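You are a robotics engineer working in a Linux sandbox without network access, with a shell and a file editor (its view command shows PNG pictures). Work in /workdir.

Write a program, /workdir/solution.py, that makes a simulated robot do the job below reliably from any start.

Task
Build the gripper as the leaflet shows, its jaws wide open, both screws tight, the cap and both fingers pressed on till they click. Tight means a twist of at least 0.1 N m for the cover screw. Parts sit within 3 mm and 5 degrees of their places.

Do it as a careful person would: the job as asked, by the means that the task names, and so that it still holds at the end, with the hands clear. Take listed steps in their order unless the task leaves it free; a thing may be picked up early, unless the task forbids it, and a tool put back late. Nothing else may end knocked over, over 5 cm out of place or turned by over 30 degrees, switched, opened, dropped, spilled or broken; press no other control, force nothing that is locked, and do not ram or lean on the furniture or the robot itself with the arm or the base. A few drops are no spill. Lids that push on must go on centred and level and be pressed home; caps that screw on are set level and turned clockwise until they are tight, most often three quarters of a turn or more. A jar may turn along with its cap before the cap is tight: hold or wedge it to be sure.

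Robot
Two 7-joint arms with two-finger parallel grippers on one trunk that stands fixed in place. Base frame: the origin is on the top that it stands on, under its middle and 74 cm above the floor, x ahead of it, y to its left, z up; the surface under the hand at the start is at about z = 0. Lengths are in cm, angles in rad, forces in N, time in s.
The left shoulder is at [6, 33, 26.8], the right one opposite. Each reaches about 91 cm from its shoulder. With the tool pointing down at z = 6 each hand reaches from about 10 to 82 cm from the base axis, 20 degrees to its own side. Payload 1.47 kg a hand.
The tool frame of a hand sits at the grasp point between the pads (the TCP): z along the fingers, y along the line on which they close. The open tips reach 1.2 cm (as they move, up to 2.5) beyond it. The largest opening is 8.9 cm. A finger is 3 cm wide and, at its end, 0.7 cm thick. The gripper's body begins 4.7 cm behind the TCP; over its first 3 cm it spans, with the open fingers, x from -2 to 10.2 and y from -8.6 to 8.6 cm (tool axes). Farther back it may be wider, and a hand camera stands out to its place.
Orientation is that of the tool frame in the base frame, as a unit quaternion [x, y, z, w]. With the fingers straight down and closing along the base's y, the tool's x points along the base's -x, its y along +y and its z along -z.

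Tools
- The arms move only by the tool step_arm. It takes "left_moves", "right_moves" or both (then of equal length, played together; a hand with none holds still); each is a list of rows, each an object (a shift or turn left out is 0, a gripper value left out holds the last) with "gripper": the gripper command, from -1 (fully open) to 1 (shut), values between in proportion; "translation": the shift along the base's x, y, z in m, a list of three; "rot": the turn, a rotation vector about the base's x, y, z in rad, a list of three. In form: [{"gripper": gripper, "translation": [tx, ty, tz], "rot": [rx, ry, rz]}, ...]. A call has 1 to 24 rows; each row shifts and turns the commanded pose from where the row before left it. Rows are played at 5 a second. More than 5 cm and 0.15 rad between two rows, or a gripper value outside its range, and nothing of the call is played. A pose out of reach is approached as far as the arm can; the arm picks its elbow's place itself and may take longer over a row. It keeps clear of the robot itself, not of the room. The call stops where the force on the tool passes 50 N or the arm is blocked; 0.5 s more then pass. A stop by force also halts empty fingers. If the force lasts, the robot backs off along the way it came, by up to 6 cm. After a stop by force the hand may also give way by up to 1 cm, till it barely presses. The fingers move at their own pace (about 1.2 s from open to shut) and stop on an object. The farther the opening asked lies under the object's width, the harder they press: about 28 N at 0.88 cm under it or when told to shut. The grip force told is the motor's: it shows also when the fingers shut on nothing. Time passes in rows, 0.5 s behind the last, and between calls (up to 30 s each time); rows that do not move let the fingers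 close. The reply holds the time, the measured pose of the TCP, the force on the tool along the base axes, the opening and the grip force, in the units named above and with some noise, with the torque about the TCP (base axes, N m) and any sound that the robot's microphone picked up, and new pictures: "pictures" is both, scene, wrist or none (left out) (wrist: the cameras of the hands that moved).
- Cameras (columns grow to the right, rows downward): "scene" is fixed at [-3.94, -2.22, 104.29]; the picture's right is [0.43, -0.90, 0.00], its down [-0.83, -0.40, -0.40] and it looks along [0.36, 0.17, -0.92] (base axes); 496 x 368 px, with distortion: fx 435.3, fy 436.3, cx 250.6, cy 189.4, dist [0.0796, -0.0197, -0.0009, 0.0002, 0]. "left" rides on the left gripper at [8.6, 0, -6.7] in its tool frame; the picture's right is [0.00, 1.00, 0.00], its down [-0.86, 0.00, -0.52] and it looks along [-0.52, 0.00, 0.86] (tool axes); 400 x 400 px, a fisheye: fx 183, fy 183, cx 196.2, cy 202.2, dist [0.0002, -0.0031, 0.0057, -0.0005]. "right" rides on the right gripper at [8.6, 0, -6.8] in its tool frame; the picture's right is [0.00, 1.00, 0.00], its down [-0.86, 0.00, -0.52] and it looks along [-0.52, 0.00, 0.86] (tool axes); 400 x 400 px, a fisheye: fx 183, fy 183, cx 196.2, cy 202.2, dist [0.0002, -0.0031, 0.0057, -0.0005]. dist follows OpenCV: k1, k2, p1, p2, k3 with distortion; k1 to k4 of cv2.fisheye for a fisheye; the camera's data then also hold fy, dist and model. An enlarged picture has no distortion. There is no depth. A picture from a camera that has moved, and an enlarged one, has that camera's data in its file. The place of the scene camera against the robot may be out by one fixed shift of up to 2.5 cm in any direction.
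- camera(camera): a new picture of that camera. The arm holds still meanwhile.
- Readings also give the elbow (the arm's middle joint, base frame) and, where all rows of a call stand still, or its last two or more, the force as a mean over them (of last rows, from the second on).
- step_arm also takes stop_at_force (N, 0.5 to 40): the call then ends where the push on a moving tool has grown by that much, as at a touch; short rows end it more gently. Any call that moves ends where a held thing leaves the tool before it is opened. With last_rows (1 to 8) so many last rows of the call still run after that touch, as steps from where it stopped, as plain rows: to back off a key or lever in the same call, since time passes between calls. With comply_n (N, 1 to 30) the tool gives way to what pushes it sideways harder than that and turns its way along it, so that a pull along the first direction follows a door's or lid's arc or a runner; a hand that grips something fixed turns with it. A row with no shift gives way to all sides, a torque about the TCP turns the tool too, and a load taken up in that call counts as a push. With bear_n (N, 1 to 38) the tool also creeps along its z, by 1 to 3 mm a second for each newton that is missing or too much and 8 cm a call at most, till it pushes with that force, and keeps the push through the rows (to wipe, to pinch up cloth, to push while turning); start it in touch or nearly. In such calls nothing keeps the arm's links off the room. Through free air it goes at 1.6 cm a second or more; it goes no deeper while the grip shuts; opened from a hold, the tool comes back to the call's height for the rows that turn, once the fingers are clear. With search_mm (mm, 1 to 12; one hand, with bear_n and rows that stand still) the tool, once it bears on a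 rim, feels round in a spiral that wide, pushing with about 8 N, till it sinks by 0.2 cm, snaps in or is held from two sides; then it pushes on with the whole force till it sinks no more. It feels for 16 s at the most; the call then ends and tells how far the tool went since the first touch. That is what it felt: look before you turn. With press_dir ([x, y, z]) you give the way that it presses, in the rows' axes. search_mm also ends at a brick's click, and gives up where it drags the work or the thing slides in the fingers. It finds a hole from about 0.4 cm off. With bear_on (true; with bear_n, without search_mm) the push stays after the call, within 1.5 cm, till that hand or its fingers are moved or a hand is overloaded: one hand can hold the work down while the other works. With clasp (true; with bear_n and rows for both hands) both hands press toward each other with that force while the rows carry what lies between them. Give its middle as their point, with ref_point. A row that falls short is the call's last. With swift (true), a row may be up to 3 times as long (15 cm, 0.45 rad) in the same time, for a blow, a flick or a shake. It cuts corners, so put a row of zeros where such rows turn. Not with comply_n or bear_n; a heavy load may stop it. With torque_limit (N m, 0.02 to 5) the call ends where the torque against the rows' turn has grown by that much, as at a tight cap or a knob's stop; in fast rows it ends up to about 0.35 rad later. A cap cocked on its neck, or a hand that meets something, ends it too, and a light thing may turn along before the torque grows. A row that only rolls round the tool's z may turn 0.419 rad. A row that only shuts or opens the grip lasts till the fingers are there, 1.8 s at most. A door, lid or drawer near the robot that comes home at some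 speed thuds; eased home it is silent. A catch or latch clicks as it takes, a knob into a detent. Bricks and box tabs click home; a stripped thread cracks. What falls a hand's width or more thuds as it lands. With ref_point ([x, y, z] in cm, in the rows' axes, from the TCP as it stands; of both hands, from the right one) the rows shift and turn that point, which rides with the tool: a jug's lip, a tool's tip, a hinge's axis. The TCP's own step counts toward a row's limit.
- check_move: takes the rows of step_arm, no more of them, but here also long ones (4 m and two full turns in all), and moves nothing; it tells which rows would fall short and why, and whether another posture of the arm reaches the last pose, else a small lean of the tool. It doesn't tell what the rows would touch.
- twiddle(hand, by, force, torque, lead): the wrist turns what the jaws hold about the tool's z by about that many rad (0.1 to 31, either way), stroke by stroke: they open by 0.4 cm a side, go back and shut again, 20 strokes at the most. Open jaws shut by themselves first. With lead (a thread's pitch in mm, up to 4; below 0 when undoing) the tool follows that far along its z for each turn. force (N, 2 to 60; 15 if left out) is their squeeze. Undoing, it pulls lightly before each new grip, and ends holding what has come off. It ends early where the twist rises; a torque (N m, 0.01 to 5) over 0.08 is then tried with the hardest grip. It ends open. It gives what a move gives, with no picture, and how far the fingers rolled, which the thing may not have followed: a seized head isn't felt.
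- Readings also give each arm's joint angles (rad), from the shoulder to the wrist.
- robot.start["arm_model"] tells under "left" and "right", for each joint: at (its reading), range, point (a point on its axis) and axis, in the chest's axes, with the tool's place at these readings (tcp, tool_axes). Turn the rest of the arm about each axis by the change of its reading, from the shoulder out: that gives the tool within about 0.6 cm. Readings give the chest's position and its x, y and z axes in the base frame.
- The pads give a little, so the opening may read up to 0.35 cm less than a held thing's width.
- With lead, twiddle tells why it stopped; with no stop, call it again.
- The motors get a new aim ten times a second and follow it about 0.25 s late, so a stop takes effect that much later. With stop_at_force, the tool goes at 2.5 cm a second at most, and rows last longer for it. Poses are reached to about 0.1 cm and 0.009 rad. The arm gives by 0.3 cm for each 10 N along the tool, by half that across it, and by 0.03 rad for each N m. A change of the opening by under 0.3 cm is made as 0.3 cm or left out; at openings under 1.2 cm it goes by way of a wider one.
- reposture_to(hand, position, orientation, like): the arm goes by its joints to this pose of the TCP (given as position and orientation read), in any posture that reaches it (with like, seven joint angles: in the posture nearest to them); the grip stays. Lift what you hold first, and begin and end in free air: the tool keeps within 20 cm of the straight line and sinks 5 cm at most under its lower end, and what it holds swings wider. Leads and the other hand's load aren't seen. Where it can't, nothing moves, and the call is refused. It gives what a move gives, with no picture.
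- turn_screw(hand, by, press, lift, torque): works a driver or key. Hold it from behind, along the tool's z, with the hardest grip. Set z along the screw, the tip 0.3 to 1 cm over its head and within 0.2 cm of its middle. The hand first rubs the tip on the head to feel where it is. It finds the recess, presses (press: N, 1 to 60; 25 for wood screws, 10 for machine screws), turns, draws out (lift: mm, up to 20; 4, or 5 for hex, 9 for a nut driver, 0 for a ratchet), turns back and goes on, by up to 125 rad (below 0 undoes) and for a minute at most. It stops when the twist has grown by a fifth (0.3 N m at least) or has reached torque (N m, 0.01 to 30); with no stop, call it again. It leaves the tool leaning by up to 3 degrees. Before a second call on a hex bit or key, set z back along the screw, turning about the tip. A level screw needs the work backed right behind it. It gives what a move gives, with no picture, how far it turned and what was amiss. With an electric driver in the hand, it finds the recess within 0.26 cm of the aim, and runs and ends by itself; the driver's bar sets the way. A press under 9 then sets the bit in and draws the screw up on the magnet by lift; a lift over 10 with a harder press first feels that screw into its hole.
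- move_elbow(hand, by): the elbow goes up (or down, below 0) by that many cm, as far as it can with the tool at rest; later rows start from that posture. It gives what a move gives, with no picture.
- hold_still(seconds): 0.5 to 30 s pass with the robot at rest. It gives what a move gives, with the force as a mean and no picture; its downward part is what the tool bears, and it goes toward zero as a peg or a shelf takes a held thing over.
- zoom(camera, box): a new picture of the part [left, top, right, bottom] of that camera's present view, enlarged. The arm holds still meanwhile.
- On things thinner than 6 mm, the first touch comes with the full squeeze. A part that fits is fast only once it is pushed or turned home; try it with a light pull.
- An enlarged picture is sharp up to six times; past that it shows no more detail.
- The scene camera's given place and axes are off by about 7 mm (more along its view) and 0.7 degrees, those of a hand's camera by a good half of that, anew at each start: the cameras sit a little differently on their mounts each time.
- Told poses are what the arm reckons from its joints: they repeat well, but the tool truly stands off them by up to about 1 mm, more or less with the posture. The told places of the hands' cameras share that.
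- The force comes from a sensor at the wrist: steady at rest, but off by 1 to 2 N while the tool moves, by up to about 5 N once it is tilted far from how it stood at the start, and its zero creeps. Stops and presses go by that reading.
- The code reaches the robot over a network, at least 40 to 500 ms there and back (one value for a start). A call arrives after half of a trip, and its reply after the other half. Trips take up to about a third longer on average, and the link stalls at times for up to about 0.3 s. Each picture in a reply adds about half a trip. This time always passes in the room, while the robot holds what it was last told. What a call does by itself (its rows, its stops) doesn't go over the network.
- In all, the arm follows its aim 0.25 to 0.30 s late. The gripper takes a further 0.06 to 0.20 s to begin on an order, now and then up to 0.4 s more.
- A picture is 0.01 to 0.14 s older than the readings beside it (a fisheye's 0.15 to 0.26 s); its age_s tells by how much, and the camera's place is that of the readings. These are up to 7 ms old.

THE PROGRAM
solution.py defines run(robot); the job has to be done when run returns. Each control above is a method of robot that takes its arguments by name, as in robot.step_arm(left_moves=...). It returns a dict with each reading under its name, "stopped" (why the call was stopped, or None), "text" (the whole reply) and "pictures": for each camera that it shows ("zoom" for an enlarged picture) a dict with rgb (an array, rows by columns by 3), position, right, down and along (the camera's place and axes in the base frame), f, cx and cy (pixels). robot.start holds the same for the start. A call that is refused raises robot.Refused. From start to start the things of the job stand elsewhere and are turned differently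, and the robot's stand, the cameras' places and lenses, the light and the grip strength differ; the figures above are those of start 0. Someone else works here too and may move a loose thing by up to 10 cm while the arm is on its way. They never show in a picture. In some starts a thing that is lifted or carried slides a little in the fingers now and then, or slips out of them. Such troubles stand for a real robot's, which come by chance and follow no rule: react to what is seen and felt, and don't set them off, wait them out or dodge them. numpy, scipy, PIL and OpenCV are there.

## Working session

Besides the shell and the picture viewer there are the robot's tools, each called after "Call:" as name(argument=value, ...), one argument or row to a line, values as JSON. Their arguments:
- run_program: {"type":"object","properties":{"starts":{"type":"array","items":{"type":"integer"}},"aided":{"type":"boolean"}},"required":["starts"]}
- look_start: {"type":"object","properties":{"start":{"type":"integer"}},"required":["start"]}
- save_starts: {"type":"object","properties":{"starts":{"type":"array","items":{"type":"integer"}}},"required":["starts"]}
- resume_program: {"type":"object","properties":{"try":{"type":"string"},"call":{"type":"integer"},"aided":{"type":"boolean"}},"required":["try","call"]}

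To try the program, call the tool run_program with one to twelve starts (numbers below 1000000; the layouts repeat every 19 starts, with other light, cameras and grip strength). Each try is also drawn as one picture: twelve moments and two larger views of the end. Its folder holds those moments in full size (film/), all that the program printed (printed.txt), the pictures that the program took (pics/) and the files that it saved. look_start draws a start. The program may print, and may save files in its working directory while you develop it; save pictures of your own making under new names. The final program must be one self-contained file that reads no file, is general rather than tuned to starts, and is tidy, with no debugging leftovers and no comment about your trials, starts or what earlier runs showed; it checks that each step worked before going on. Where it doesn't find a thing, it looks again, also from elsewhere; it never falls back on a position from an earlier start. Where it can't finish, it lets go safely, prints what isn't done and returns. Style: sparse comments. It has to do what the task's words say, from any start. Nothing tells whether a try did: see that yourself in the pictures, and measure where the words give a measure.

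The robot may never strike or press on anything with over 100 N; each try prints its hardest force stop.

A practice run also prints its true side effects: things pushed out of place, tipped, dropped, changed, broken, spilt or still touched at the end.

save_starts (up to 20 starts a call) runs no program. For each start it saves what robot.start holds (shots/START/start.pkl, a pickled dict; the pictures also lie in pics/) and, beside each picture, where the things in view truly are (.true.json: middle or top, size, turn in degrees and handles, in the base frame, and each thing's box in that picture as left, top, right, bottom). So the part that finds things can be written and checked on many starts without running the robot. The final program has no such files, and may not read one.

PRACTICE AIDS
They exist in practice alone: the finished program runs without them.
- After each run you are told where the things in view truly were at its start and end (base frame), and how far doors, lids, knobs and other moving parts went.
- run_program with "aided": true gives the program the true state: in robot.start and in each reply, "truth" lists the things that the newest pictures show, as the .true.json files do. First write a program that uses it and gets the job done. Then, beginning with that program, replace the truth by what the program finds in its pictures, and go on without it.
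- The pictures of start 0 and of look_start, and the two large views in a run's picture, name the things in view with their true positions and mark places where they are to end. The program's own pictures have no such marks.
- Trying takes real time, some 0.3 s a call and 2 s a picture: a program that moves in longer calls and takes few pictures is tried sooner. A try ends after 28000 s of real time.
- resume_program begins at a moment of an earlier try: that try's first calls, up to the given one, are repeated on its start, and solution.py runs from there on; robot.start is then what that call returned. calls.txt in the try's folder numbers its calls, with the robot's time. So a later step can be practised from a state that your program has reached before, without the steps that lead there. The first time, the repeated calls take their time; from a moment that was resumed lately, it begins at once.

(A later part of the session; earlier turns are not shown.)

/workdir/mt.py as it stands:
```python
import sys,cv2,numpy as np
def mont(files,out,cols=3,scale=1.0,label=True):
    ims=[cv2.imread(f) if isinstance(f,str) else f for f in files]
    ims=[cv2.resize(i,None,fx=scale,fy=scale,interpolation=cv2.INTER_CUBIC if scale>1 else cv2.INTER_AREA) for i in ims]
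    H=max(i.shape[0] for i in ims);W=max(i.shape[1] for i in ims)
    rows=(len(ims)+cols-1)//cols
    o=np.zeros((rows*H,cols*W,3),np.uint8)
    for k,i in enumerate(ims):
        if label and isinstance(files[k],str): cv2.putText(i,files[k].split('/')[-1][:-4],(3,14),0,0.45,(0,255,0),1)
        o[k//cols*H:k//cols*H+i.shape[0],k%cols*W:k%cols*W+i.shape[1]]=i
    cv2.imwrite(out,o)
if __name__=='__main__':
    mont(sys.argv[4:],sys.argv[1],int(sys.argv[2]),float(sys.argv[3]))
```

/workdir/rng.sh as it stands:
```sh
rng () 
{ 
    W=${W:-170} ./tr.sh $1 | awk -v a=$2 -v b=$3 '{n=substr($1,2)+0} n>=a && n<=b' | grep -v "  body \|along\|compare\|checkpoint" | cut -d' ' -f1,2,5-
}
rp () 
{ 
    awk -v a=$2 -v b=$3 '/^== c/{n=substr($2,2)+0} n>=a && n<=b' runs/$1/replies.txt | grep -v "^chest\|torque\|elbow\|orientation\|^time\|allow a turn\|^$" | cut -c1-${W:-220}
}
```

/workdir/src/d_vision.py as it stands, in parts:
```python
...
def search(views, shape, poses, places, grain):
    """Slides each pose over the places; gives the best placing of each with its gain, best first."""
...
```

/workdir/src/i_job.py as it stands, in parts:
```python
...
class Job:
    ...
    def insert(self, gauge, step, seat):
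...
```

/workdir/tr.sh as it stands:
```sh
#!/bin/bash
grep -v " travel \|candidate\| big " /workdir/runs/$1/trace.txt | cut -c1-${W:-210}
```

```bash
cd /workdir; . ./rng.sh; grep -n "checkpoint" runs/034_start31/trace.txt | cut -c1-70 | head -20 | awk '{print $2,$3,$6,$7}' | tr '\n' ';'; echo; awk '/checkpoint pinion/{f=1} /checkpoint cover/{exit} f' runs/034_start31/trace.txt | grep -vE "identify|along|touch|last look|down |held|compare|candidate" | sed 's/ t[0-9]* cpu[0-9]*//' | cut -c1-150 | head -90
```

```text
v38 t103 slide_77 ;v50 t187 slide_117 ;v62 t250 pinion_158 ;v66 t293 pinion_181 ;v77 t380 looking_231 ;v82 t398 pinion_244 ;v107 t564 pinion_334 ;v132 t739 looking_415 ;v137 t761 pinion_430 ;v162 t899 pinion_506 ;v190 t1098 pinion_604 ;v217 t1276 looking_698 ;v222 t1307 pinion_716 ;v252 t1492 pinion_810 ;v264 t1585 cover_856 ;v276 t1651 screw_897 ;v280 t1683 screw_915 ;v294 t1740 screw_955 ;v306 t1807 tightening_997 ;v342 t2208 tightening_1164 ;
c158 v62 checkpoint pinion_158
c168 v65 inspect right pinion 3 [ 18.33 -30.02  -0.03  27.39   0.26] True [ 18.33 -30.02  -0.03  27.36   0.07] low -0.03 0.72 0.75
c168 v65 pick right pinion cost 1.98 grasp [  0.05  -0.     4.21 180.   150.  ] tool [ 18.29 -30.04   4.18  27.36 149.93]
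c175 v66 closed right pinion gap 1.22 width 1.20 [-0.4  0.1 -0.3]
c179 v66 RETRY a thing left the jaws
c181 v66 checkpoint pinion_181
c198 v71 inspect left pinion 3 [33.62  6.27  0.08  4.46  0.7 ] True [33.61  6.27  0.09  4.45  0.09] low 0.08 0.67 0.78
c198 v71 pick left pinion cost 1.69 grasp [  1.1  -0.    3.9  -0.  180. ] tool [  33.35    5.19    3.98 -103.55  179.91]
c207 v72 closed left pinion gap 1.22 width 1.20 [-0.3 -0.1  0.4]
c214 v74   body [-0.19 -0.21 -0.07  0.09  0.02 -2.58] 0.52 0.52 drift [0. 0. 0.]
c219 v76   body [ 0.01  0.02 -0.02  0.13 -0.3  -0.33] 0.50 0.43 drift [ 0.26 -0.27  0.08]
c219 v76 RETRY the body is not where it was
c231 v77 checkpoint looking_231
c244 v82   body [ 0.02 -0.02  0.04 -0.05 -0.36 -0.11] 0.63 0.60 drift [ 0.04  0.03 -0.02]
c244 v82   jaw [-0.01 -0.03  0.03  0.08  0.08  0.12] 0.52 151.11
c244 v82   jaw [-0.28 -0.    0.01  0.23  0.07  0.98] 0.77 183.31
c244 v82 checkpoint pinion_244
c251 v85 inspect left pinion 3 [ 28.13  30.8    0.95 -25.18   0.54] True [ 28.13  30.79   0.96 -25.13   0.07] low 0.96 0.67 0.64
c251 v85 pick left pinion cost 1.53 grasp [  0.06  -0.     4.19 180.   165.  ] tool [ 28.09  30.74   5.15  46.88 165.06]
c259 v86 closed left pinion gap 1.22 width 1.20 [-0.7  0.7  0.3]
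c264 v88   body [ 0.01 -0.02  0.06 -0.03 -0.35 -0.  ] 0.73 0.73 drift [ 0.  0. -0.]
c275 v88 refused right [ 0.71 -1.97 -0.38  1.93 -0.05  1.06 -0.16] glided [-0.97  1.11 -0.85 -0.12  1.41  0.86 -0.84]
c281 v90   body [-0.01 -0.    0.05  0.05 -0.31  0.11] 0.65 0.64 drift [0.11 0.04 0.04]
c284 v92   body [-0.04  0.01 -0.    0.1  -0.27  0.35] 0.60 0.57 drift [ 0.05  0.03 -0.02]
c287 v92   descent left 1.05 [-0.02  0.02 -1.05 -0.15 -0.14 -0.21] [ 0.5 -0.1  1. ]
c294 v96   body [ 0.01 -0.01 -0.    0.09 -0.26  0.  ] 0.60 0.56 drift [ 0.07  0.02 -0.03]
c297 v96   descent left 1.04 [-0.02  0.04 -1.04 -0.13  0.15 -5.25] [-0.1  0.1  0.9]
c304 v100   body [ 0.02 -0.    0.01  0.09 -0.25  0.02] 0.60 0.57 drift [ 0.1   0.01 -0.03]
c307 v100   descent left 1.02 [-0.01 -0.02 -1.02  0.52 -0.19  5.64] [0.1 0.  1.2]
c314 v104   body [-0.05  0.    0.    0.12 -0.28  0.01] 0.59 0.56 drift [ 0.03  0.02 -0.02]
c317 v104   descent left 1.06 [ -0.06   0.01  -1.06  -0.1    0.03 -11.61] [-0.5  0.4  1. ]
c321 v106 RETRY the pinion does not go in
c334 v107 checkpoint pinion_334
c342 v110 inspect left pinion 3 [ 28.02  31.02   0.96 108.42   0.25] True [ 28.02  31.02   0.96 108.44   0.07] low 0.96 0.69 0.62
c342 v110 pick left pinion cost 2.22 grasp [ -0.06   0.     4.19 180.   165.  ] tool [  27.97   30.98    5.14 -143.54  165.06]
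c351 v111 closed left pinion gap 1.22 width 1.20 [-0.6  0.6  0.5]
c356 v113   body [ 0.03  0.02  0.03  0.08 -0.21 -0.41] 0.70 0.70 drift [ 0. -0. -0.]
c361 v115   body [ 0.01 -0.03  0.04 -0.02 -0.22 -0.01] 0.66 0.66 drift [0.13 0.04 0.04]
c364 v117   body [-0.03 -0.02  0.08 -0.12 -0.17  0.14] 0.61 0.55 drift [0.08 0.05 0.07]
c367 v117   descent left 1.03 [ 0.02 -0.04 -1.03  0.11  0.36 -0.23] [-0.4  0.5  0.8]
c374 v121   body [ 0.02  0.02  0.05 -0.12 -0.17 -0.04] 0.61 0.54 drift [0.13 0.03 0.07]
c376 v121   descent left 3.73 [ 0.01 -0.04 -3.73  0.12  0.29 -4.77] [-0.4  0.7 -0.1]
c377 v121   felt left 0.87 [-0.   -0.03 -0.87  0.11  0.53 -4.42] [0.3 9.3 7.2]
c384 v125   body [-0.12  0.19  0.    0.41  0.17 -1.06] 0.55 0.46 drift [-0.07  0.22 -0.08]
c387 v125   descent left 1.08 [-0.01  0.11 -1.08  0.32  0.28  5.02] [-0.4  0.7  1.2]
c394 v129   body [-0.   -0.04  0.06  0.3   0.09  0.21] 0.54 0.42 drift [-0.07  0.16 -0.01]
c396 v129   descent left 3.74 [ -0.09  -0.    -3.74   0.05   0.   -11.46] [-0.6  0.6  1. ]
c397 v129   felt left 0.92 [ -0.07   0.06  -0.92  -0.12   0.23 -10.72] [2.2 4.9 6.3]
c401 v131 RETRY the pinion does not go in
c415 v132 checkpoint looking_415
c430 v137   body [ 0.04  0.03  0.1  -0.22 -0.2  -0.2 ] 0.70 0.69 drift [0.01 0.   0.06]
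c430 v137   jaw [-0.02 -0.01  0.03 -0.1  -0.05 -0.02] 0.50 162.41
c430 v137   jaw [ 0.04 -0.02  0.   -0.1  -0.12 -1.67] 0.78 168.61
c430 v137 checkpoint pinion_430
c437 v140 inspect left pinion 3 [ 28.04  30.92   0.93 -64.45   0.54] True [ 28.04  30.91   0.93 -64.4    0.11] low 0.93 0.69 0.65
c437 v140 pick left pinion cost 2.25 grasp [ -0.06   0.     4.19  -0.   165.  ] tool [ 28.    30.86   5.12  43.62 165.07]
c444 v141 closed left pinion gap 1.22 width 1.20 [-0.5  1.   0.3]
c449 v143   body [-0.    0.03  0.05  0.12 -0.21  0.04] 0.72 0.72 drift [-0. -0. -0.]
c455 v145   body [-0.01 -0.03  0.05  0.11 -0.1   0.16] 0.67 0.66 drift [0.04 0.07 0.04]
c458 v147   body [-0.    0.03  0.04  0.18 -0.01  0.09] 0.65 0.64 drift [ 0.07  0.1  -0.01]
c461 v147   descent left 1.05 [-0.03  0.04 -1.05 -0.03 -0.18 -0.09] [ 0.1 -0.2  1.1]
c468 v151   body [ 0.01 -0.04  0.05  0.1  -0.01 -0.16] 0.65 0.64 drift [ 0.09  0.08 -0.  ]
c471 v151   descent left 1.07 [-0.03  0.   -1.07  0.13  0.04 -5.03] [-0.2 -0.5  1.2]
c478 v155   body [ 0.    0.    0.06  0.1  -0.    0.03] 0.65 0.64 drift [0.09 0.1  0.  ]
c481 v155   descent left 1.03 [-0.01  0.03 -1.03 -0.07  0.21  5.16] [ 0.  -0.2  1.2]
c488 v159   body [-0.02  0.02  0.03  0.08  0.   -0.03] 0.66 0.64 drift [ 0.07  0.12 -0.03]
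c491 v159   descent left 1.05 [ -0.03   0.01  -1.05   0.4   -0.35 -11.62] [ 0.3 -0.3  0.9]
c495 v161 RETRY the pinion does not go in
c506 v162 checkpoint pinion_506
c514 v165 inspect left pinion 3 [28.01 30.89  0.95 61.42  0.5 ] True [28.01 30.88  0.96 61.46  0.1 ] low 0.95 0.68 0.64
c530 v168 inspect right pinion 3 [27.81 30.81  0.94 25.63  0.84] True [27.81 30.8   0.94 25.61  0.18] low 0.93 0.68 0.62
c530 v168 pick right pinion cost 1.69 grasp [  0.06  -0.     4.19  -0.   165.  ] tool [ 27.77  30.83   5.13 133.65 164.9 ]
c539 v169 closed right pinion gap 1.22 width 1.20 [-1.3  1.  -0.4]
c547 v171   body [-0.07 -0.01  0.04  0.08 -0.14  0.06] 0.82 0.82 drift [-0. -0. -0.]
c552 v173   body [-0.04 -0.01  0.03 -0.    0.09  0.13] 0.69 0.64 drift [ 0.05 -0.06 -0.  ]
c555 v175   body [ 0.02  0.02  0.01  0.04  0.14 -0.03] 0.65 0.61 drift [ 0.06 -0.05 -0.03]
c558 v175   descent left 1.05 [-0.01  0.02 -1.05 -0.07 -0.21 -0.06] [-1.3  0.8  0.5]
c565 v179   body [-0.04  0.   -0.    0.02  0.08  0.13] 0.65 0.61 drift [ 0.04 -0.05 -0.03]
c567 v179   descent left 3.67 [-0.02  0.01 -3.67  0.24  0.01 -5.  ] [-1.5  0.6 -0.4]
c568 v179   felt left 0.86 [ 0.17 -0.1  -0.86 -0.24  1.22 -6.22] [-1.5 -1.1  7.1]
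c575 v183   body [ 0.01  0.05  0.    0.07  0.07 -0.32] 0.63 0.59 drift [-0.06 -0.07 -0.11]
c578 v183   descent left 1.03 [-0.01  0.02 -1.03  0.15 -0.12  5.49] [-1.2  0.7  0.9]
c585 v187   body [ 0.01 -0.    0.03  0.12  0.14 -0.12] 0.62 0.59 drift [-0.06 -0.09 -0.09]
c588 v187   descent left 1.05 [  0.01  -0.    -1.05  -0.11   0.2  -11.88] [-1.3  0.7  0.8]
c592 v189 RETRY the pinion does not go in
c604 v190 checkpoint pinion_604
c615 v193 inspect left pinion 3 [28.19 31.16  0.94 -1.76  0.59] True [28.19 31.15  0.94 -1.69  0.11] low 0.94 0.68 0.65
c629 v196 inspect right pinion 3 [28.04 31.05  0.92 -1.55  0.3 ] True [28.04 31.05  0.93 -1.54  0.05] low 0.93 0.69 0.61
c629 v196 pick right pinion cost 1.93 grasp [ -0.06   0.     4.19 180.   165.  ] tool [ 28.02  31.1    5.11 106.47 164.95]
c637 v197 closed right pinion gap 1.22 width 1.20 [-1.5  1.2 -0.1]
```

```bash
cd /workdir; . ./rng.sh; rp 034_start31 176 181 | grep -E "^==|right_pos|right_wrist|right_finger_gap|stop|heard|thud|sound" | cut -c1-160 | head -40; rp 034_start31 199 211 | grep -E "^==|left_pos|left_wrist|stop|heard|thud" | cut -c1-120 | head -50; python3 - <<'E'
import cv2,sys
sys.path.insert(0,'/workdir')
from mt import mont
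ims=[]
for n in (61,62,67,68,69,72,74,80):
    im=cv2.imread('/workdir/runs/034_start31/views/%03d.jpg'%n); im=(255*(im/255.)**0.7).astype('uint8'); cv2.putText(im,str(n),(3,16),0,0.55,(0,255,255),1); ims.append(im)
mont(ims,'/workdir/v/a.png',4,1)
E
```

```text
== c176 step_arm {'right_moves': "3 x {'translation': [-0.0001, -0.0001, 0.0021], 'rot': [0.0002, -0.0001, 0.0011]}"}
right_position: [18.32, -30.09, 4.76]
right_wrist_force: [-0.2, -0.2, -0.4]
right_finger_gap: 1.22
== c177 step_arm {'right_moves': "4 x {'translation': [0.0, 0.0, 0.0135], 'rot': [0.0, 0.0, 0.0]}"}
right_position: [18.26, -30.12, 10.21]
right_wrist_force: [-0.2, 0.0, -1.0]
right_finger_gap: 1.22
right_position: [31.91, -10.34, 16.86]
right_wrist_force: [-0.3, 0.2, -0.7]
right_finger_gap: 1.22
right_position: [34.78, 2.79, 17.64]
right_wrist_force: [-3.9, 2.7, -1.7]
right_finger_gap: 0.0
heard: thud
stopped (right hand): the held thing left the tool; the commanded pose is now the measured one
== c180 step_arm {'right_moves': '8 x {}'}
right_position: [35.33, 2.41, 17.73]
right_wrist_force: [-0.4, 0.3, -0.4]
right_finger_gap: 0.0
== c181 step_arm {'right_moves': "1 x {'gripper': -1.0}"}
right_position: [35.33, 2.42, 17.73]
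right_wrist_force: [-0.3, 0.3, -0.5]
right_finger_gap: 8.9
== c199 step_arm {'left_moves': "1 x {'gripper': 0.4831460674157304}"}
left_position: [30.56, 9.24, 13.81]
left_wrist_force: [-1.0, 0.3, -0.3]
left_position: [33.89, 8.82, 15.05]
left_wrist_force: [-0.6, 0.1, -0.4]
left_position: [33.43, 5.2, 14.99]
left_wrist_force: [-0.3, -0.1, 0.2]
left_position: [33.41, 5.22, 10.01]
left_wrist_force: [-0.3, -0.1, 0.2]
== c203 zoom {'camera': 'left', 'box': [164, 172, 232, 239]}
== c204 step_arm {'left_moves': "4 x {'translation': [0.0001, 0.0, -0.0095], 'rot': [-0.0005, 0.0002, 0.0008]}"}
left_position: [33.4, 5.25, 6.22]
left_wrist_force: [-0.4, -0.2, 0.0]
== c205 step_arm {'left_moves': "11 x {'translation': [0.0, 0.0, -0.002], 'rot': [0.0, 0.0, 0.0]}", 'stop_at_force': 5}
left_position: [33.41, 5.25, 4.02]
left_wrist_force: [-0.4, 0.0, 0.0]
== c206 step_arm {'left_moves': "1 x {'gripper': 1.0}"}
left_position: [33.41, 5.24, 4.03]
left_wrist_force: [-0.5, -0.3, 0.3]
== c207 step_arm {'left_moves': '2 x {}'}
left_position: [33.41, 5.24, 4.03]
left_wrist_force: [-0.3, -0.1, 0.4]
== c208 step_arm {'left_moves': "2 x {'translation': [-0.0002, -0.0002, 0.0028], 'rot': [0.0007, -0.0016, -0.0012]}"}
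left_position: [33.38, 5.24, 4.53]
left_wrist_force: [-0.3, 0.1, -0.3]
== c209 step_arm {'left_moves': "4 x {'translation': [0.0, 0.0, 0.0135], 'rot': [0.0, 0.0, 0.0]}"}
left_position: [33.4, 5.18, 10.21]
left_wrist_force: [0.0, -0.2, -0.2]
left_position: [33.43, 5.21, 15.22]
left_wrist_force: [-0.2, -0.3, -0.4]
left_position: [34.36, 9.68, 16.21]
left_wrist_force: [-0.1, -0.2, -0.5]
```

View /workdir/v/a.png

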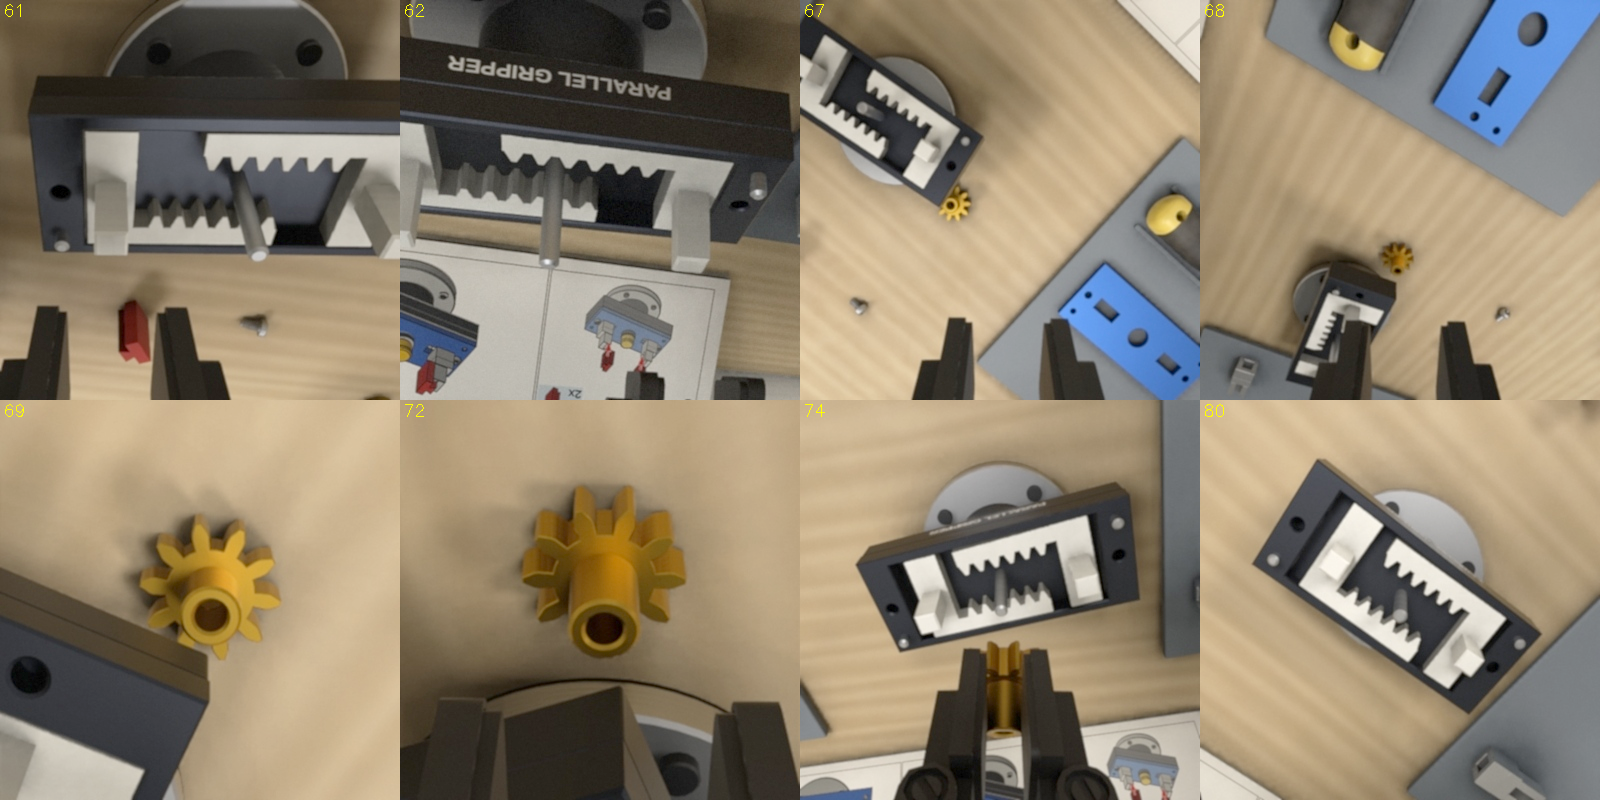

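```bash
cd /workdir; awk '/checkpoint tightening/{f=1} f' runs/034_start27/trace.txt | grep -vE "identify|along|touch|last look|down |compare|candidate|twist|body|height|torque" | sed 's/ t[0-9]* cpu[0-9]*//' | cut -c1-170 | head -40; for r in 21 25 31; do grep -B4 "RETRY fell short" runs/034_start$r/trace.txt | cut -c1-150 | grep -B4 -A0 "fell short" | tail -10; done | head -0
```

```text
c350 v113 checkpoint tightening_350
c358 v116 inspect right screwdriver 3 [ 44.17 -56.79   1.24 163.6   86.14] True [ 44.18 -56.81   1.39  89.49  87.  ] low 0.62 0.71 1.00
c358 v116 pick right screwdriver cost 1.28 grasp [-1.79  0.   14.4  -0.   90.  ] tool [ 44.31 -42.53   3.94 -90.51 177.  ]
c365 v117 closed right screwdriver gap 3.33 width 3.18 [-0.1  0.4  0.4]
c376 v117 checkpoint tightening_376
c383 v120 inspect right screwdriver 3 [ 18.84 -28.62   0.33 117.81  86.43] True [ 18.83 -28.63   0.44  45.28  87.02] low -0.34 0.69 1.00
c393 v123 inspect left screwdriver 3 [ 18.99 -28.52   0.36  83.12  86.43] True [ 18.99 -28.55   0.48  45.44  87.  ] low -0.29 0.62 1.00
c393 v123 pick left screwdriver cost 0.65 grasp [-1.39  0.   13.8  -0.   90.  ] tool [  28.61  -18.78    2.59 -134.56  177.  ]
c402 v124 closed left screwdriver gap 3.27 width 3.18 [-0.3  0.5  0.5]
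c409 v125 held 1 [-0.04  0.21  0.09 -0.01 -1.07  0.64] 0.93 22.73 1
c415 v125 closed right screwdriver gap 2.92 width 3.18 [-0.1  0.6  0.2]
c438 v132 driver in tool [ -0.6    0.05  19.18   0.04 178.03] depth [-0.   -0.07  0.23] axis [-0.05  0.03] q7 -2.14
c453 v136 driver in tool [ -0.54   0.03  19.17   0.01 178.06] depth [0.06 0.   0.31] axis [ 0.01 -0.05] q7 -2.15
c468 v140 driver in tool [ -0.55   0.06  19.17   0.04 178.13] depth [-0.03 -0.04  0.26] axis [ 0. -0.] q7 -2.15
c483 v144 driver in tool [ -0.5   -0.02  19.17   0.05 178.34] depth [-0.01  0.04  0.17] axis [0.03 0.01] q7 -2.13
c498 v148 driver in tool [ -0.53  -0.03  19.14   0.07 178.23] depth [-0.06 -0.01  0.22] axis [0.02 0.  ] q7 -2.14
c513 v152 driver in tool [ -0.81  -0.05  19.14   0.06 177.34] depth [-0.04 -0.04  0.2 ] axis [-0.02 -0.01] q7 -2.14
c546 v161 driver in tool [ -1.16  -0.03  19.13   0.09 176.16] depth [-0.02 -0.01  0.22] axis [0.03 0.02] q7 -2.27
c561 v165 driver in tool [ -1.27  -0.08  19.16   0.13 175.81] depth [-0.03  0.03  0.34] axis [-0.01 -0.04] q7 -2.29
c576 v169 driver in tool [ -1.49  -0.08  19.08   0.16 175.01] depth [-0.08 -0.05  0.19] axis [-0.01  0.02] q7 -2.31
c591 v173 driver in tool [ -1.49  -0.18  19.14   0.17 175.11] depth [-0.01 -0.07  0.11] axis [ 0.01 -0.05] q7 -2.32
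c606 v177 driver in tool [ -1.77  -0.18  19.08   0.21 174.31] depth [-0.    0.05  0.28] axis [-0.   -0.04] q7 -2.33
c621 v181 driver in tool [ -1.87  -0.03  19.32   0.23 173.98] depth [ 0.01 -0.01  0.33] axis [ 0.01 -0.03] q7 -2.33
c634 v183 RETRY no place to lay the screwdriver down
c635 v183 RETRY no place to lay the screwdriver down
c636 v183 RETRY no place to lay the screwdriver down
c637 v183 RETRY no place to lay the screwdriver down
c638 v183 RETRY no place to lay the screwdriver down
c639 v183 RETRY no place to lay the screwdriver down
c640 v183 RETRY no place to lay the screwdriver down
c641 v183 RETRY no place to lay the screwdriver down
c642 v183 RETRY no place to lay the screwdriver down
c643 v183 RETRY no place to lay the screwdriver down
c644 v183 RETRY no place to lay the screwdriver down
c645 v183 RETRY no place to lay the screwdriver down
c646 v183 RETRY no place to lay the screwdriver down
c647 v183 RETRY no place to lay the screwdriver down
c648 v183 RETRY no place to lay the screwdriver down
c649 v183 RETRY no place to lay the screwdriver down
```

```bash
cd /workdir; cat src/b_shape.py | sed -n 1,60p; grep -n "floor_at\|free_spot\|\.floors(" src/*.py | cut -c1-170
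```

```text
# ---------------------------------------------------------------- shapes

def rect(x0, x1, y0, y1):
    return [(x0, y0), (x1, y0), (x1, y1), (x0, y1)]


def prism(outline, z0, z1, cut=False, edges="bst"):
    """'edges' names those that show: bottom, sides, top."""
    return dict(outline=np.array(outline, float), z=(z0, z1), cut=cut, edges=edges)


def rod(r, z0, z1, at=(0, 0), cut=False, edges="bst"):
    """With two radii, a cone."""
    a, radii = np.arange(48) * PI / 24, np.broadcast_to(r, 2)
    return dict(prism(np.c_[np.cos(a), np.sin(a)] * radii.min() + at, z0, z1, cut, edges), r=radii, at=np.array(at, float))


class Shape:
    """A stack of prisms and rods, with sample points along its edges."""

    def __init__(self, solids, spacing, cell=0.01):
        self.solids, self.spacing, self.cell = solids, spacing, cell
        corners = np.vstack([np.c_[s["outline"], np.full(len(s["outline"]), z)]
                             for s in solids if not s["cut"] for z in s["z"]])
        self.hull = corners[ConvexHull(corners).vertices]
        self.levels = np.unique([s["z"] for s in solids])
        self.low, self.high = corners.min(0), corners.max(0)
        self.middle = (self.low + self.high) / 2
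        self.radius = norm(self.hull - self.middle, axis=1).max()
        self.layers = self._raster()
        self.points, self.tangents = self._edges()
        self.sketches = {}

    def _raster(self):
        size = np.ceil((self.high - self.low)[:2] / self.cell).astype(int) + 3
        layers = np.zeros((len(self.levels) + 1, size[1], size[0]), np.uint8)
        for layer, z in zip(layers[1:], (self.levels[1:] + self.levels[:-1]) / 2):
            for s in self.solids:
                if s["z"][0] < z < s["z"][1]:
                    pixels = np.round(((s["outline"] - self.low[:2]) / self.cell + 1) * 16).astype(np.int32)
                    cv2.fillPoly(layer, [pixels], int(not s["cut"]), shift=4)
            layer[:] = cv2.erode(layer, np.ones((3, 3), np.uint8))
        return layers

    def _along(self, a, b):
        n = max(1, int(norm(b - a) / self.spacing + 0.37))
        return a + (b - a) * ((np.arange(n) + 0.5) / n)[:, None], np.tile(unit(b - a), (n, 1))

    def _edges(self):
        runs = []
        for s in self.solids:
            for z, name, r in zip(s["z"], "bt", s.get("r", (0, 0))):
                if name not in s["edges"]:
                    continue
                if r:
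                    a = np.linspace(0, 2 * PI, max(12, int(2 * PI * r / self.spacing)), endpoint=False)
                    out = np.c_[np.cos(a), np.sin(a), 0 * a]
                    runs.append((out * r + np.r_[s["at"], z], np.cross(Z, out)))
                else:
src/f_scene.py:102:    def floor_at(self, point, margin=0.0):
src/f_scene.py:110:        return sorted({self.floor_at(point, -margin), self.floor_at(point, margin)})
src/f_scene.py:236:                    model = self.best_fit(near, kind, poses, grid(point, half, grain, self.floors(point, half + 1)), grain, LYING, tries=2, alone=True)
src/f_scene.py:318:        floors, step = self.floors(point, kind.shape.radius), min(0.25, 2 * grain / kind.shape.radius)
src/f_scene.py:439:            guesses += [shift(*p[:2], self.floor_at(p)) @ kind.lying(kind.downs[0]) for p in self.hints[:4] if kind in SMALL]
src/f_scene.py:481:    def free_spot(self, radius):
src/f_scene.py:484:        spots = np.array([p + self.floor_at(p) * Z for p in grid((32, body[1] / 2), (14, 30), 2) if len(self.floors(p, radius + 2)) == 1])
src/g_grasp.py:107:        sunk = self.scene.floor_at(carry(poses[0], thing.kind.shape.middle)) - carry(poses[0], thing.kind.shape.hull)[:, 2].min()
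src/g_grasp.py:147:        kind, grasps, spot = thing.kind, self.grasps(thing.kind), self.scene.free_spot(thing.kind.shape.radius)
src/g_grasp.py:167:        spot, level = self.scene.free_spot(thing.kind.shape.radius), shift(*-thing.middle[:2], -thing.lowest)
src/h_handle.py:267:            spot = shift(*scene.free_spot(kind.shape.radius))
```

```bash
cd /workdir; . ./rng.sh; for a in "25 652" "31 1138" "31 1164"; do set -- $a; grep -n "RETRY fell short" runs/034_start$1/trace.txt | cut -c1-40; done | sort -u; rp 034_start25 648 652 | grep -E "^==|right_pos|right_joint|left_pos|left_joint|short|stopped" | cut -c1-220 | tail -14
```

```text
332:c652 v189 t1139 cpu94 RETRY fell sho
485:c1141 v341 t2158 cpu176 RETRY fell s
598:c1335 v383 t2609 cpu202 RETRY fell s
right_joint angles: [0.19, 0.546, 0.068, 1.452, 0.398, 1.812, 0.569]
left_position: [32.03, -6.38, 26.48]
left_joint angles: [0.51, -0.157, 0.461, 2.135, 0.059, 0.977, 0.169]
right_position: [47.68, -11.89, 20.1]
right_joint angles: [0.19, 0.546, 0.068, 1.452, 0.398, 1.812, 0.569]
left_position: [31.98, -6.37, 26.47]
left_joint angles: [0.525, -0.159, 0.435, 2.138, 0.098, 0.976, -0.059]
right_position: [47.68, -11.89, 20.09]
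right_joint angles: [0.19, 0.546, 0.068, 1.452, 0.398, 1.812, 0.569]
== c652 step_arm {'left_moves': "3 x {'translation': [0.0, 0.0, 0.004], 'rot': [0.0, 0.0, 0.0]}"}
left_position: [31.75, -6.14, 26.52]
left_joint angles: [0.525, -0.162, 0.435, 2.14, 0.099, 0.988, -0.065]
right_position: [47.68, -11.89, 20.08]
right_joint angles: [0.19, 0.546, 0.068, 1.452, 0.398, 1.812, 0.569]
```

```bash
cd /workdir; . ./rng.sh; rng 034_start25 600 675 | grep -vE "along|compare|body|reply" | cut -c1-170 | tail -22; rp 034_start25 651 652 | grep -E "^==|^left|stopped|hand" | cut -c1-260;  grep -E "driver in tool|RETRY|height" runs/034_start25/trace.txt | sed 's/ t[0-9]* cpu[0-9]*//' | cut -c1-150 | head -44
```

```text
c603 v177   twist 1.57 dz -0.03 [-0.9  0.1  5.6] [0.15 0.13 0.  ] q7 0.83 2.96
c604 v177   twist 1.57 dz -0.03 [-0.2  0.3  7.8] [ 0.03 -0.11 -0.01] q7 -0.84 2.96
c605 v177   twist 1.58 dz -0.05 [-0.8  0.8  7.1] [ 0.07 -0.1   0.  ] q7 -2.38 2.96
c611 v179 height [-5.99  0.01  5.84 27.8   0.27] [0.55 0.8  0.81 0.46]
c617 v181 driver in tool [ -2.09  -0.2   19.57  -0.28 173.71] depth [ 0.03 -0.04  0.39] axis [-0.01 -0.04] q7 2.45
c618 v181   twist 1.57 dz -0.01 [-1.   0.8  4.8] [0.05 0.18 0.  ] q7 0.85 2.96
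c619 v181   twist 1.57 dz -0.07 [-1.3  0.1  7.4] [0.02 0.06 0.01] q7 -0.86 2.96
c620 v181   twist 1.57 dz 0.00 [-1.6  0.6  7.3] [ 0.08  0.06 -0.01] q7 -2.38 2.96
c626 v183 height [-5.99  0.01  5.76 27.8   0.35] [0.63 0.82 0.76 0.51]
c632 v185 driver in tool [ -2.5   -0.2   19.47  -0.29 172.73] depth [0.   0.01 0.35] axis [-0.02  0.02] q7 2.47
c633 v185   twist 1.57 dz -0.02 [-1.6  0.7  7.2] [ 0.23 -0.02  0.  ] q7 0.85 2.96
c634 v185   twist 1.57 dz -0.05 [-1.1  0.2  8. ] [ 0.08 -0.07  0.01] q7 -0.87 2.96
c635 v185   twist 1.57 dz -0.01 [-0.9  0.4  6.5] [-0.06 -0.01  0.  ] q7 -2.39 2.96
c641 v187 height [-5.99  0.01  5.68 27.8   0.45] [0.78 0.78 0.48 0.45]
c647 v189 driver in tool [ -3.01  -0.32  19.36  -0.23 170.97] depth [-0.02  0.04  0.35] axis [0.02 0.04] q7 2.50
c648 v189   twist 1.57 dz -0.03 [-1.1  1.1  7.2] [ 0.12 -0.05  0.  ] q7 0.87 2.96
c649 v189   twist 0.40 dz -0.02 [-0.9  0.4  1.2] [-0.08 -0.18  0.03] q7 0.39 2.96
c650 v189   twist 0.19 dz -0.01 [-0.8  0.3 10.6] [ 0.06 -0.12  0.14] q7 0.17 2.96
c651 v189   twist 0.20 dz -0.01 [-1.   0.6 11.4] [-0.03 -0.15  0.29] q7 -0.06 2.96
c652 v189 RETRY fell short
c660 v190 held 1 [ 0.07 -0.18 -0.12  0.47 -0.1   0.08] 0.72 26.65 1
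c666 v190 closed right screwdriver gap 3.32 width 3.18 [ 1.6 -0.9  0.8]
left_position: [31.98, -6.37, 26.47]
left_wrist_force: [-1.0, 0.6, 11.4]
left_finger_gap: 2.96
left_finger_force: 23.6
left_joint angles: [0.525, -0.159, 0.435, 2.138, 0.098, 0.976, -0.059]
== c652 step_arm {'left_moves': "3 x {'translation': [0.0, 0.0, 0.004], 'rot': [0.0, 0.0, 0.0]}"}
left_position: [31.75, -6.14, 26.52]
left_wrist_force: [0.1, 0.3, -5.7]
left_finger_gap: 2.96
left_finger_force: 23.1
left_joint angles: [0.525, -0.162, 0.435, 2.14, 0.099, 0.988, -0.065]
c274 v91 RETRY the screw had to be laid down first
c356 v113 RETRY the screw had to be laid down first
c461 v138 height [  6.02  -0.     6.05 153.35   0.11] [0.44 0.54 0.54 0.77]
c467 v140 driver in tool [  0.05  -0.14  18.85  -0.13 179.36] depth [0.06 0.01 0.32] axis [-0.01  0.05] q7 2.26
c476 v142 height [  6.02  -0.     5.99 153.35   0.14] [0.44 0.54 0.75 0.77]
c482 v144 driver in tool [  0.02  -0.23  18.9   -0.16 179.38] depth [ 0.02 -0.02  0.18] axis [0.07 0.04] q7 2.23
c491 v146 height [  6.02  -0.     5.92 153.35   0.16] [0.5  0.55 0.77 0.62]
c497 v148 driver in tool [ -0.33  -0.31  18.86  -0.17 179.02] depth [-0.08  0.03  0.26] axis [0.06 0.05] q7 2.21
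c506 v150 height [  6.02   0.     5.85 153.35   0.15] [0.6  0.74 0.77 0.55]
c512 v152 driver in tool [ -0.51  -0.29  18.86  -0.19 178.6 ] depth [-0.09 -0.03  0.19] axis [0.01 0.04] q7 2.20
c521 v154 height [  6.02  -0.     5.76 153.35   0.19] [0.61 0.77 0.57 0.54]
c527 v156 driver in tool [ -0.9   -0.35  18.85  -0.23 177.3 ] depth [0.   0.06 0.32] axis [0.03 0.03] q7 2.19
c536 v158 height [  6.02   0.     5.68 153.35   0.26] [0.77 0.77 0.52 0.58]
c542 v160 driver in tool [ -0.96  -0.32  18.92  -0.21 177.13] depth [-0.04  0.02  0.33] axis [0.06 0.05] q7 2.18
c551 v162 height [  6.02   0.     5.66 153.35   0.3 ] [0.79 0.79 0.56 0.58]
c566 v167 height [-5.98  0.03  6.05 27.8   0.17] [0.49 0.58 0.58 0.81]
c572 v169 driver in tool [ -1.25  -0.11  19.27  -0.27 176.51] depth [0.01 0.04 0.3 ] axis [0.02 0.02] q7 2.41
c581 v171 height [-5.99  0.02  5.98 27.8   0.03] [0.51 0.5  0.8  0.8 ]
c587 v173 driver in tool [ -1.53  -0.09  19.54  -0.33 175.72] depth [-0.14  0.24  0.04] axis [-0.02  0.03] q7 2.42
c596 v175 height [-5.99  0.02  5.91 27.8   0.17] [0.54 0.59 0.8  0.78]
c602 v177 driver in tool [ -1.83  -0.16  19.59  -0.33 174.96] depth [-0.06  0.03  0.34] axis [0.05 0.06] q7 2.43
c611 v179 height [-5.99  0.01  5.84 27.8   0.27] [0.55 0.8  0.81 0.46]
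c617 v181 driver in tool [ -2.09  -0.2   19.57  -0.28 173.71] depth [ 0.03 -0.04  0.39] axis [-0.01 -0.04] q7 2.45
c626 v183 height [-5.99  0.01  5.76 27.8   0.35] [0.63 0.82 0.76 0.51]
c632 v185 driver in tool [ -2.5   -0.2   19.47  -0.29 172.73] depth [0.   0.01 0.35] axis [-0.02  0.02] q7 2.47
c641 v187 height [-5.99  0.01  5.68 27.8   0.45] [0.78 0.78 0.48 0.45]
c647 v189 driver in tool [ -3.01  -0.32  19.36  -0.23 170.97] depth [-0.02  0.04  0.35] axis [0.02 0.04] q7 2.50
c652 v189 RETRY fell short
c722 v200 height [-5.99  0.01  5.66 27.8   0.45] [0.78 0.78 0.48 0.48]
c728 v202 driver in tool [ -0.28  -0.03  19.34   0.13 179.56] depth [0.02 0.04 0.19] axis [0.01 0.06] q7 2.35
c736 v204 height [-5.99  0.02  5.65 27.8   0.47] [0.78 0.78 0.49 0.49]
c965 v281 RETRY the finger had to be laid down first
c1310 v427 RETRY no finger found
c1428 v476 RETRY a thing left the jaws
c1457 v483 RETRY the finger had to be laid down first
c1643 v529 RETRY the jaws are not wide open
c1680 v538 RETRY the jaws are not wide open
c1717 v547 RETRY the jaws are not wide open
c1754 v556 RETRY the jaws are not wide open
c1804 v570 RETRY the jaws are not wide open
c1841 v579 RETRY the jaws are not wide open
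c1878 v588 RETRY the jaws are not wide open
c1915 v597 RETRY the jaws are not wide open
c1967 v611 RETRY the jaws are not wide open
```

```bash
cd /workdir; cat > t27.py <<'E'
import re,sys,glob
for d in sys.argv[1:]:
    blocks=open(d+'/replies.txt').read().split('== c')[1:]
    def val(b,k):
        m=re.search(re.escape(k)+r': (\[.*?\])',b); return eval(m[1]) if m else None
    for i,b in enumerate(blocks):
        if "'torque_limit': 0.17" in b and 'torque_limit' not in blocks[i+1]:
            h='left' if 'left_moves' in b[:60] else 'right'
            out=[]
            p0=val(b,h+'_position')
            for bb in blocks[i:i+3]:
                p=val(bb,h+'_position'); f=val(bb,h+'_wrist_force'); t=val(bb,h+'_torque')
                out.append('d(%.2f %.2f %.2f) Fz %.1f Tz %.2f'%(p[0]-p0[0],p[1]-p0[1],p[2]-p0[2],f[2],t[2]))
            print(d[9:],b[:4].strip(),' | '.join(out), 'STOP' if 'torque' in b[200:].split('stopped')[-1] and 'stopped' in b else '')
E
python3 t27.py runs/034_* runs/027_start1[56]
```

```text
start21 498 d(0.00 0.00 0.00) Fz 0.5 Tz 0.05 | d(0.00 0.05 1.22) Fz -0.7 Tz -0.01 | d(-0.02 0.05 1.20) Fz -0.8 Tz -0.01 STOP
start21 607 d(0.00 0.00 0.00) Fz 0.2 Tz 0.05 | d(-0.01 0.01 1.27) Fz -1.3 Tz -0.03 | d(-0.01 0.00 1.22) Fz -1.2 Tz -0.03 STOP
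start23 505 d(0.00 0.00 0.00) Fz 1.0 Tz 0.08 | d(-0.03 0.02 1.16) Fz -0.2 Tz 0.00 | d(-0.03 0.03 1.16) Fz -0.1 Tz 0.00 STOP
start23 611 d(0.00 0.00 0.00) Fz 0.8 Tz 0.06 | d(-0.03 0.04 1.23) Fz -0.5 Tz 0.00 | d(-0.04 0.02 1.20) Fz -0.5 Tz 0.00 STOP
start25 545 d(0.00 0.00 0.00) Fz 0.7 Tz 0.07 | d(-0.01 0.08 1.20) Fz 0.2 Tz -0.01 | d(-0.03 0.08 1.16) Fz 0.1 Tz -0.02 STOP
start25 651 d(0.00 0.00 0.00) Fz 11.4 Tz 0.29 | d(-0.23 0.23 0.05) Fz -5.7 Tz 0.03 | d(-0.19 0.19 0.39) Fz -0.5 Tz 0.00 
start25 730 d(0.00 0.00 0.00) Fz 1.0 Tz 0.06 | d(0.02 0.03 1.23) Fz -0.6 Tz -0.02 | d(0.01 0.03 1.19) Fz -0.5 Tz -0.03 STOP
start27 516 d(0.00 0.00 0.00) Fz 0.7 Tz 0.02 | d(0.00 0.01 1.25) Fz -0.7 Tz 0.00 | d(0.00 0.01 1.22) Fz -0.5 Tz -0.01 STOP
start27 624 d(0.00 0.00 0.00) Fz 0.7 Tz 0.04 | d(-0.07 0.01 1.24) Fz -1.0 Tz -0.03 | d(-0.06 -0.03 1.22) Fz -0.7 Tz -0.03 STOP
start29 492 d(0.00 0.00 0.00) Fz 0.7 Tz 0.02 | d(-0.01 -0.02 1.19) Fz -0.7 Tz 0.01 | d(-0.01 -0.02 1.16) Fz -0.5 Tz 0.00 STOP
start29 597 d(0.00 0.00 0.00) Fz 1.0 Tz 0.07 | d(0.01 0.01 1.22) Fz -0.7 Tz 0.00 | d(-0.01 0.01 1.18) Fz -0.7 Tz 0.00 STOP
start30 489 d(0.00 0.00 0.00) Fz 0.0 Tz 0.06 | d(-0.01 0.04 1.18) Fz -1.7 Tz -0.01 | d(-0.03 0.06 1.16) Fz -1.6 Tz -0.01 STOP
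start30 596 d(0.00 0.00 0.00) Fz -0.2 Tz 0.05 | d(-0.04 -0.04 1.19) Fz -1.6 Tz -0.01 | d(-0.04 -0.05 1.16) Fz -1.4 Tz -0.01 STOP
start31 1140 d(0.00 0.00 0.00) Fz 12.0 Tz 0.28 | d(-0.04 -0.25 -0.02) Fz -7.8 Tz 0.07 | d(-0.11 -0.17 5.42) Fz -0.9 Tz 0.01 
start31 1226 d(0.00 0.00 0.00) Fz 0.6 Tz 0.04 | d(-0.02 -0.01 1.22) Fz -0.7 Tz -0.03 | d(-0.03 -0.01 1.19) Fz -0.6 Tz -0.03 STOP
start31 1334 d(0.00 0.00 0.00) Fz 10.0 Tz 0.20 | d(-0.08 0.18 0.13) Fz -9.2 Tz 0.13 | d(-0.12 0.07 5.50) Fz -1.2 Tz -0.03 
start31 1430 d(0.00 0.00 0.00) Fz 0.5 Tz 0.11 | d(-0.01 0.01 1.20) Fz -1.2 Tz 0.02 | d(0.02 -0.02 1.16) Fz -1.2 Tz 0.02 STOP
start15 593 d(0.00 0.00 0.00) Fz -0.2 Tz 0.02 | d(-0.07 0.02 1.18) Fz -1.6 Tz -0.02 | d(-0.05 0.01 1.16) Fz -1.3 Tz -0.03 STOP
start15 698 d(0.00 0.00 0.00) Fz -0.3 Tz 0.02 | d(-0.06 -0.01 1.27) Fz -1.8 Tz -0.02 | d(-0.06 -0.02 1.19) Fz -1.8 Tz -0.03 STOP
start16 517 d(0.00 0.00 0.00) Fz 0.2 Tz 0.05 | d(0.10 -0.02 1.24) Fz -0.9 Tz 0.01 | d(0.08 -0.04 1.20) Fz -1.1 Tz 0.01 STOP
start16 621 d(0.00 0.00 0.00) Fz 0.4 Tz 0.07 | d(-0.04 -0.02 1.19) Fz -1.2 Tz 0.02 | d(-0.04 -0.02 1.18) Fz -1.2 Tz 0.02 STOP
```

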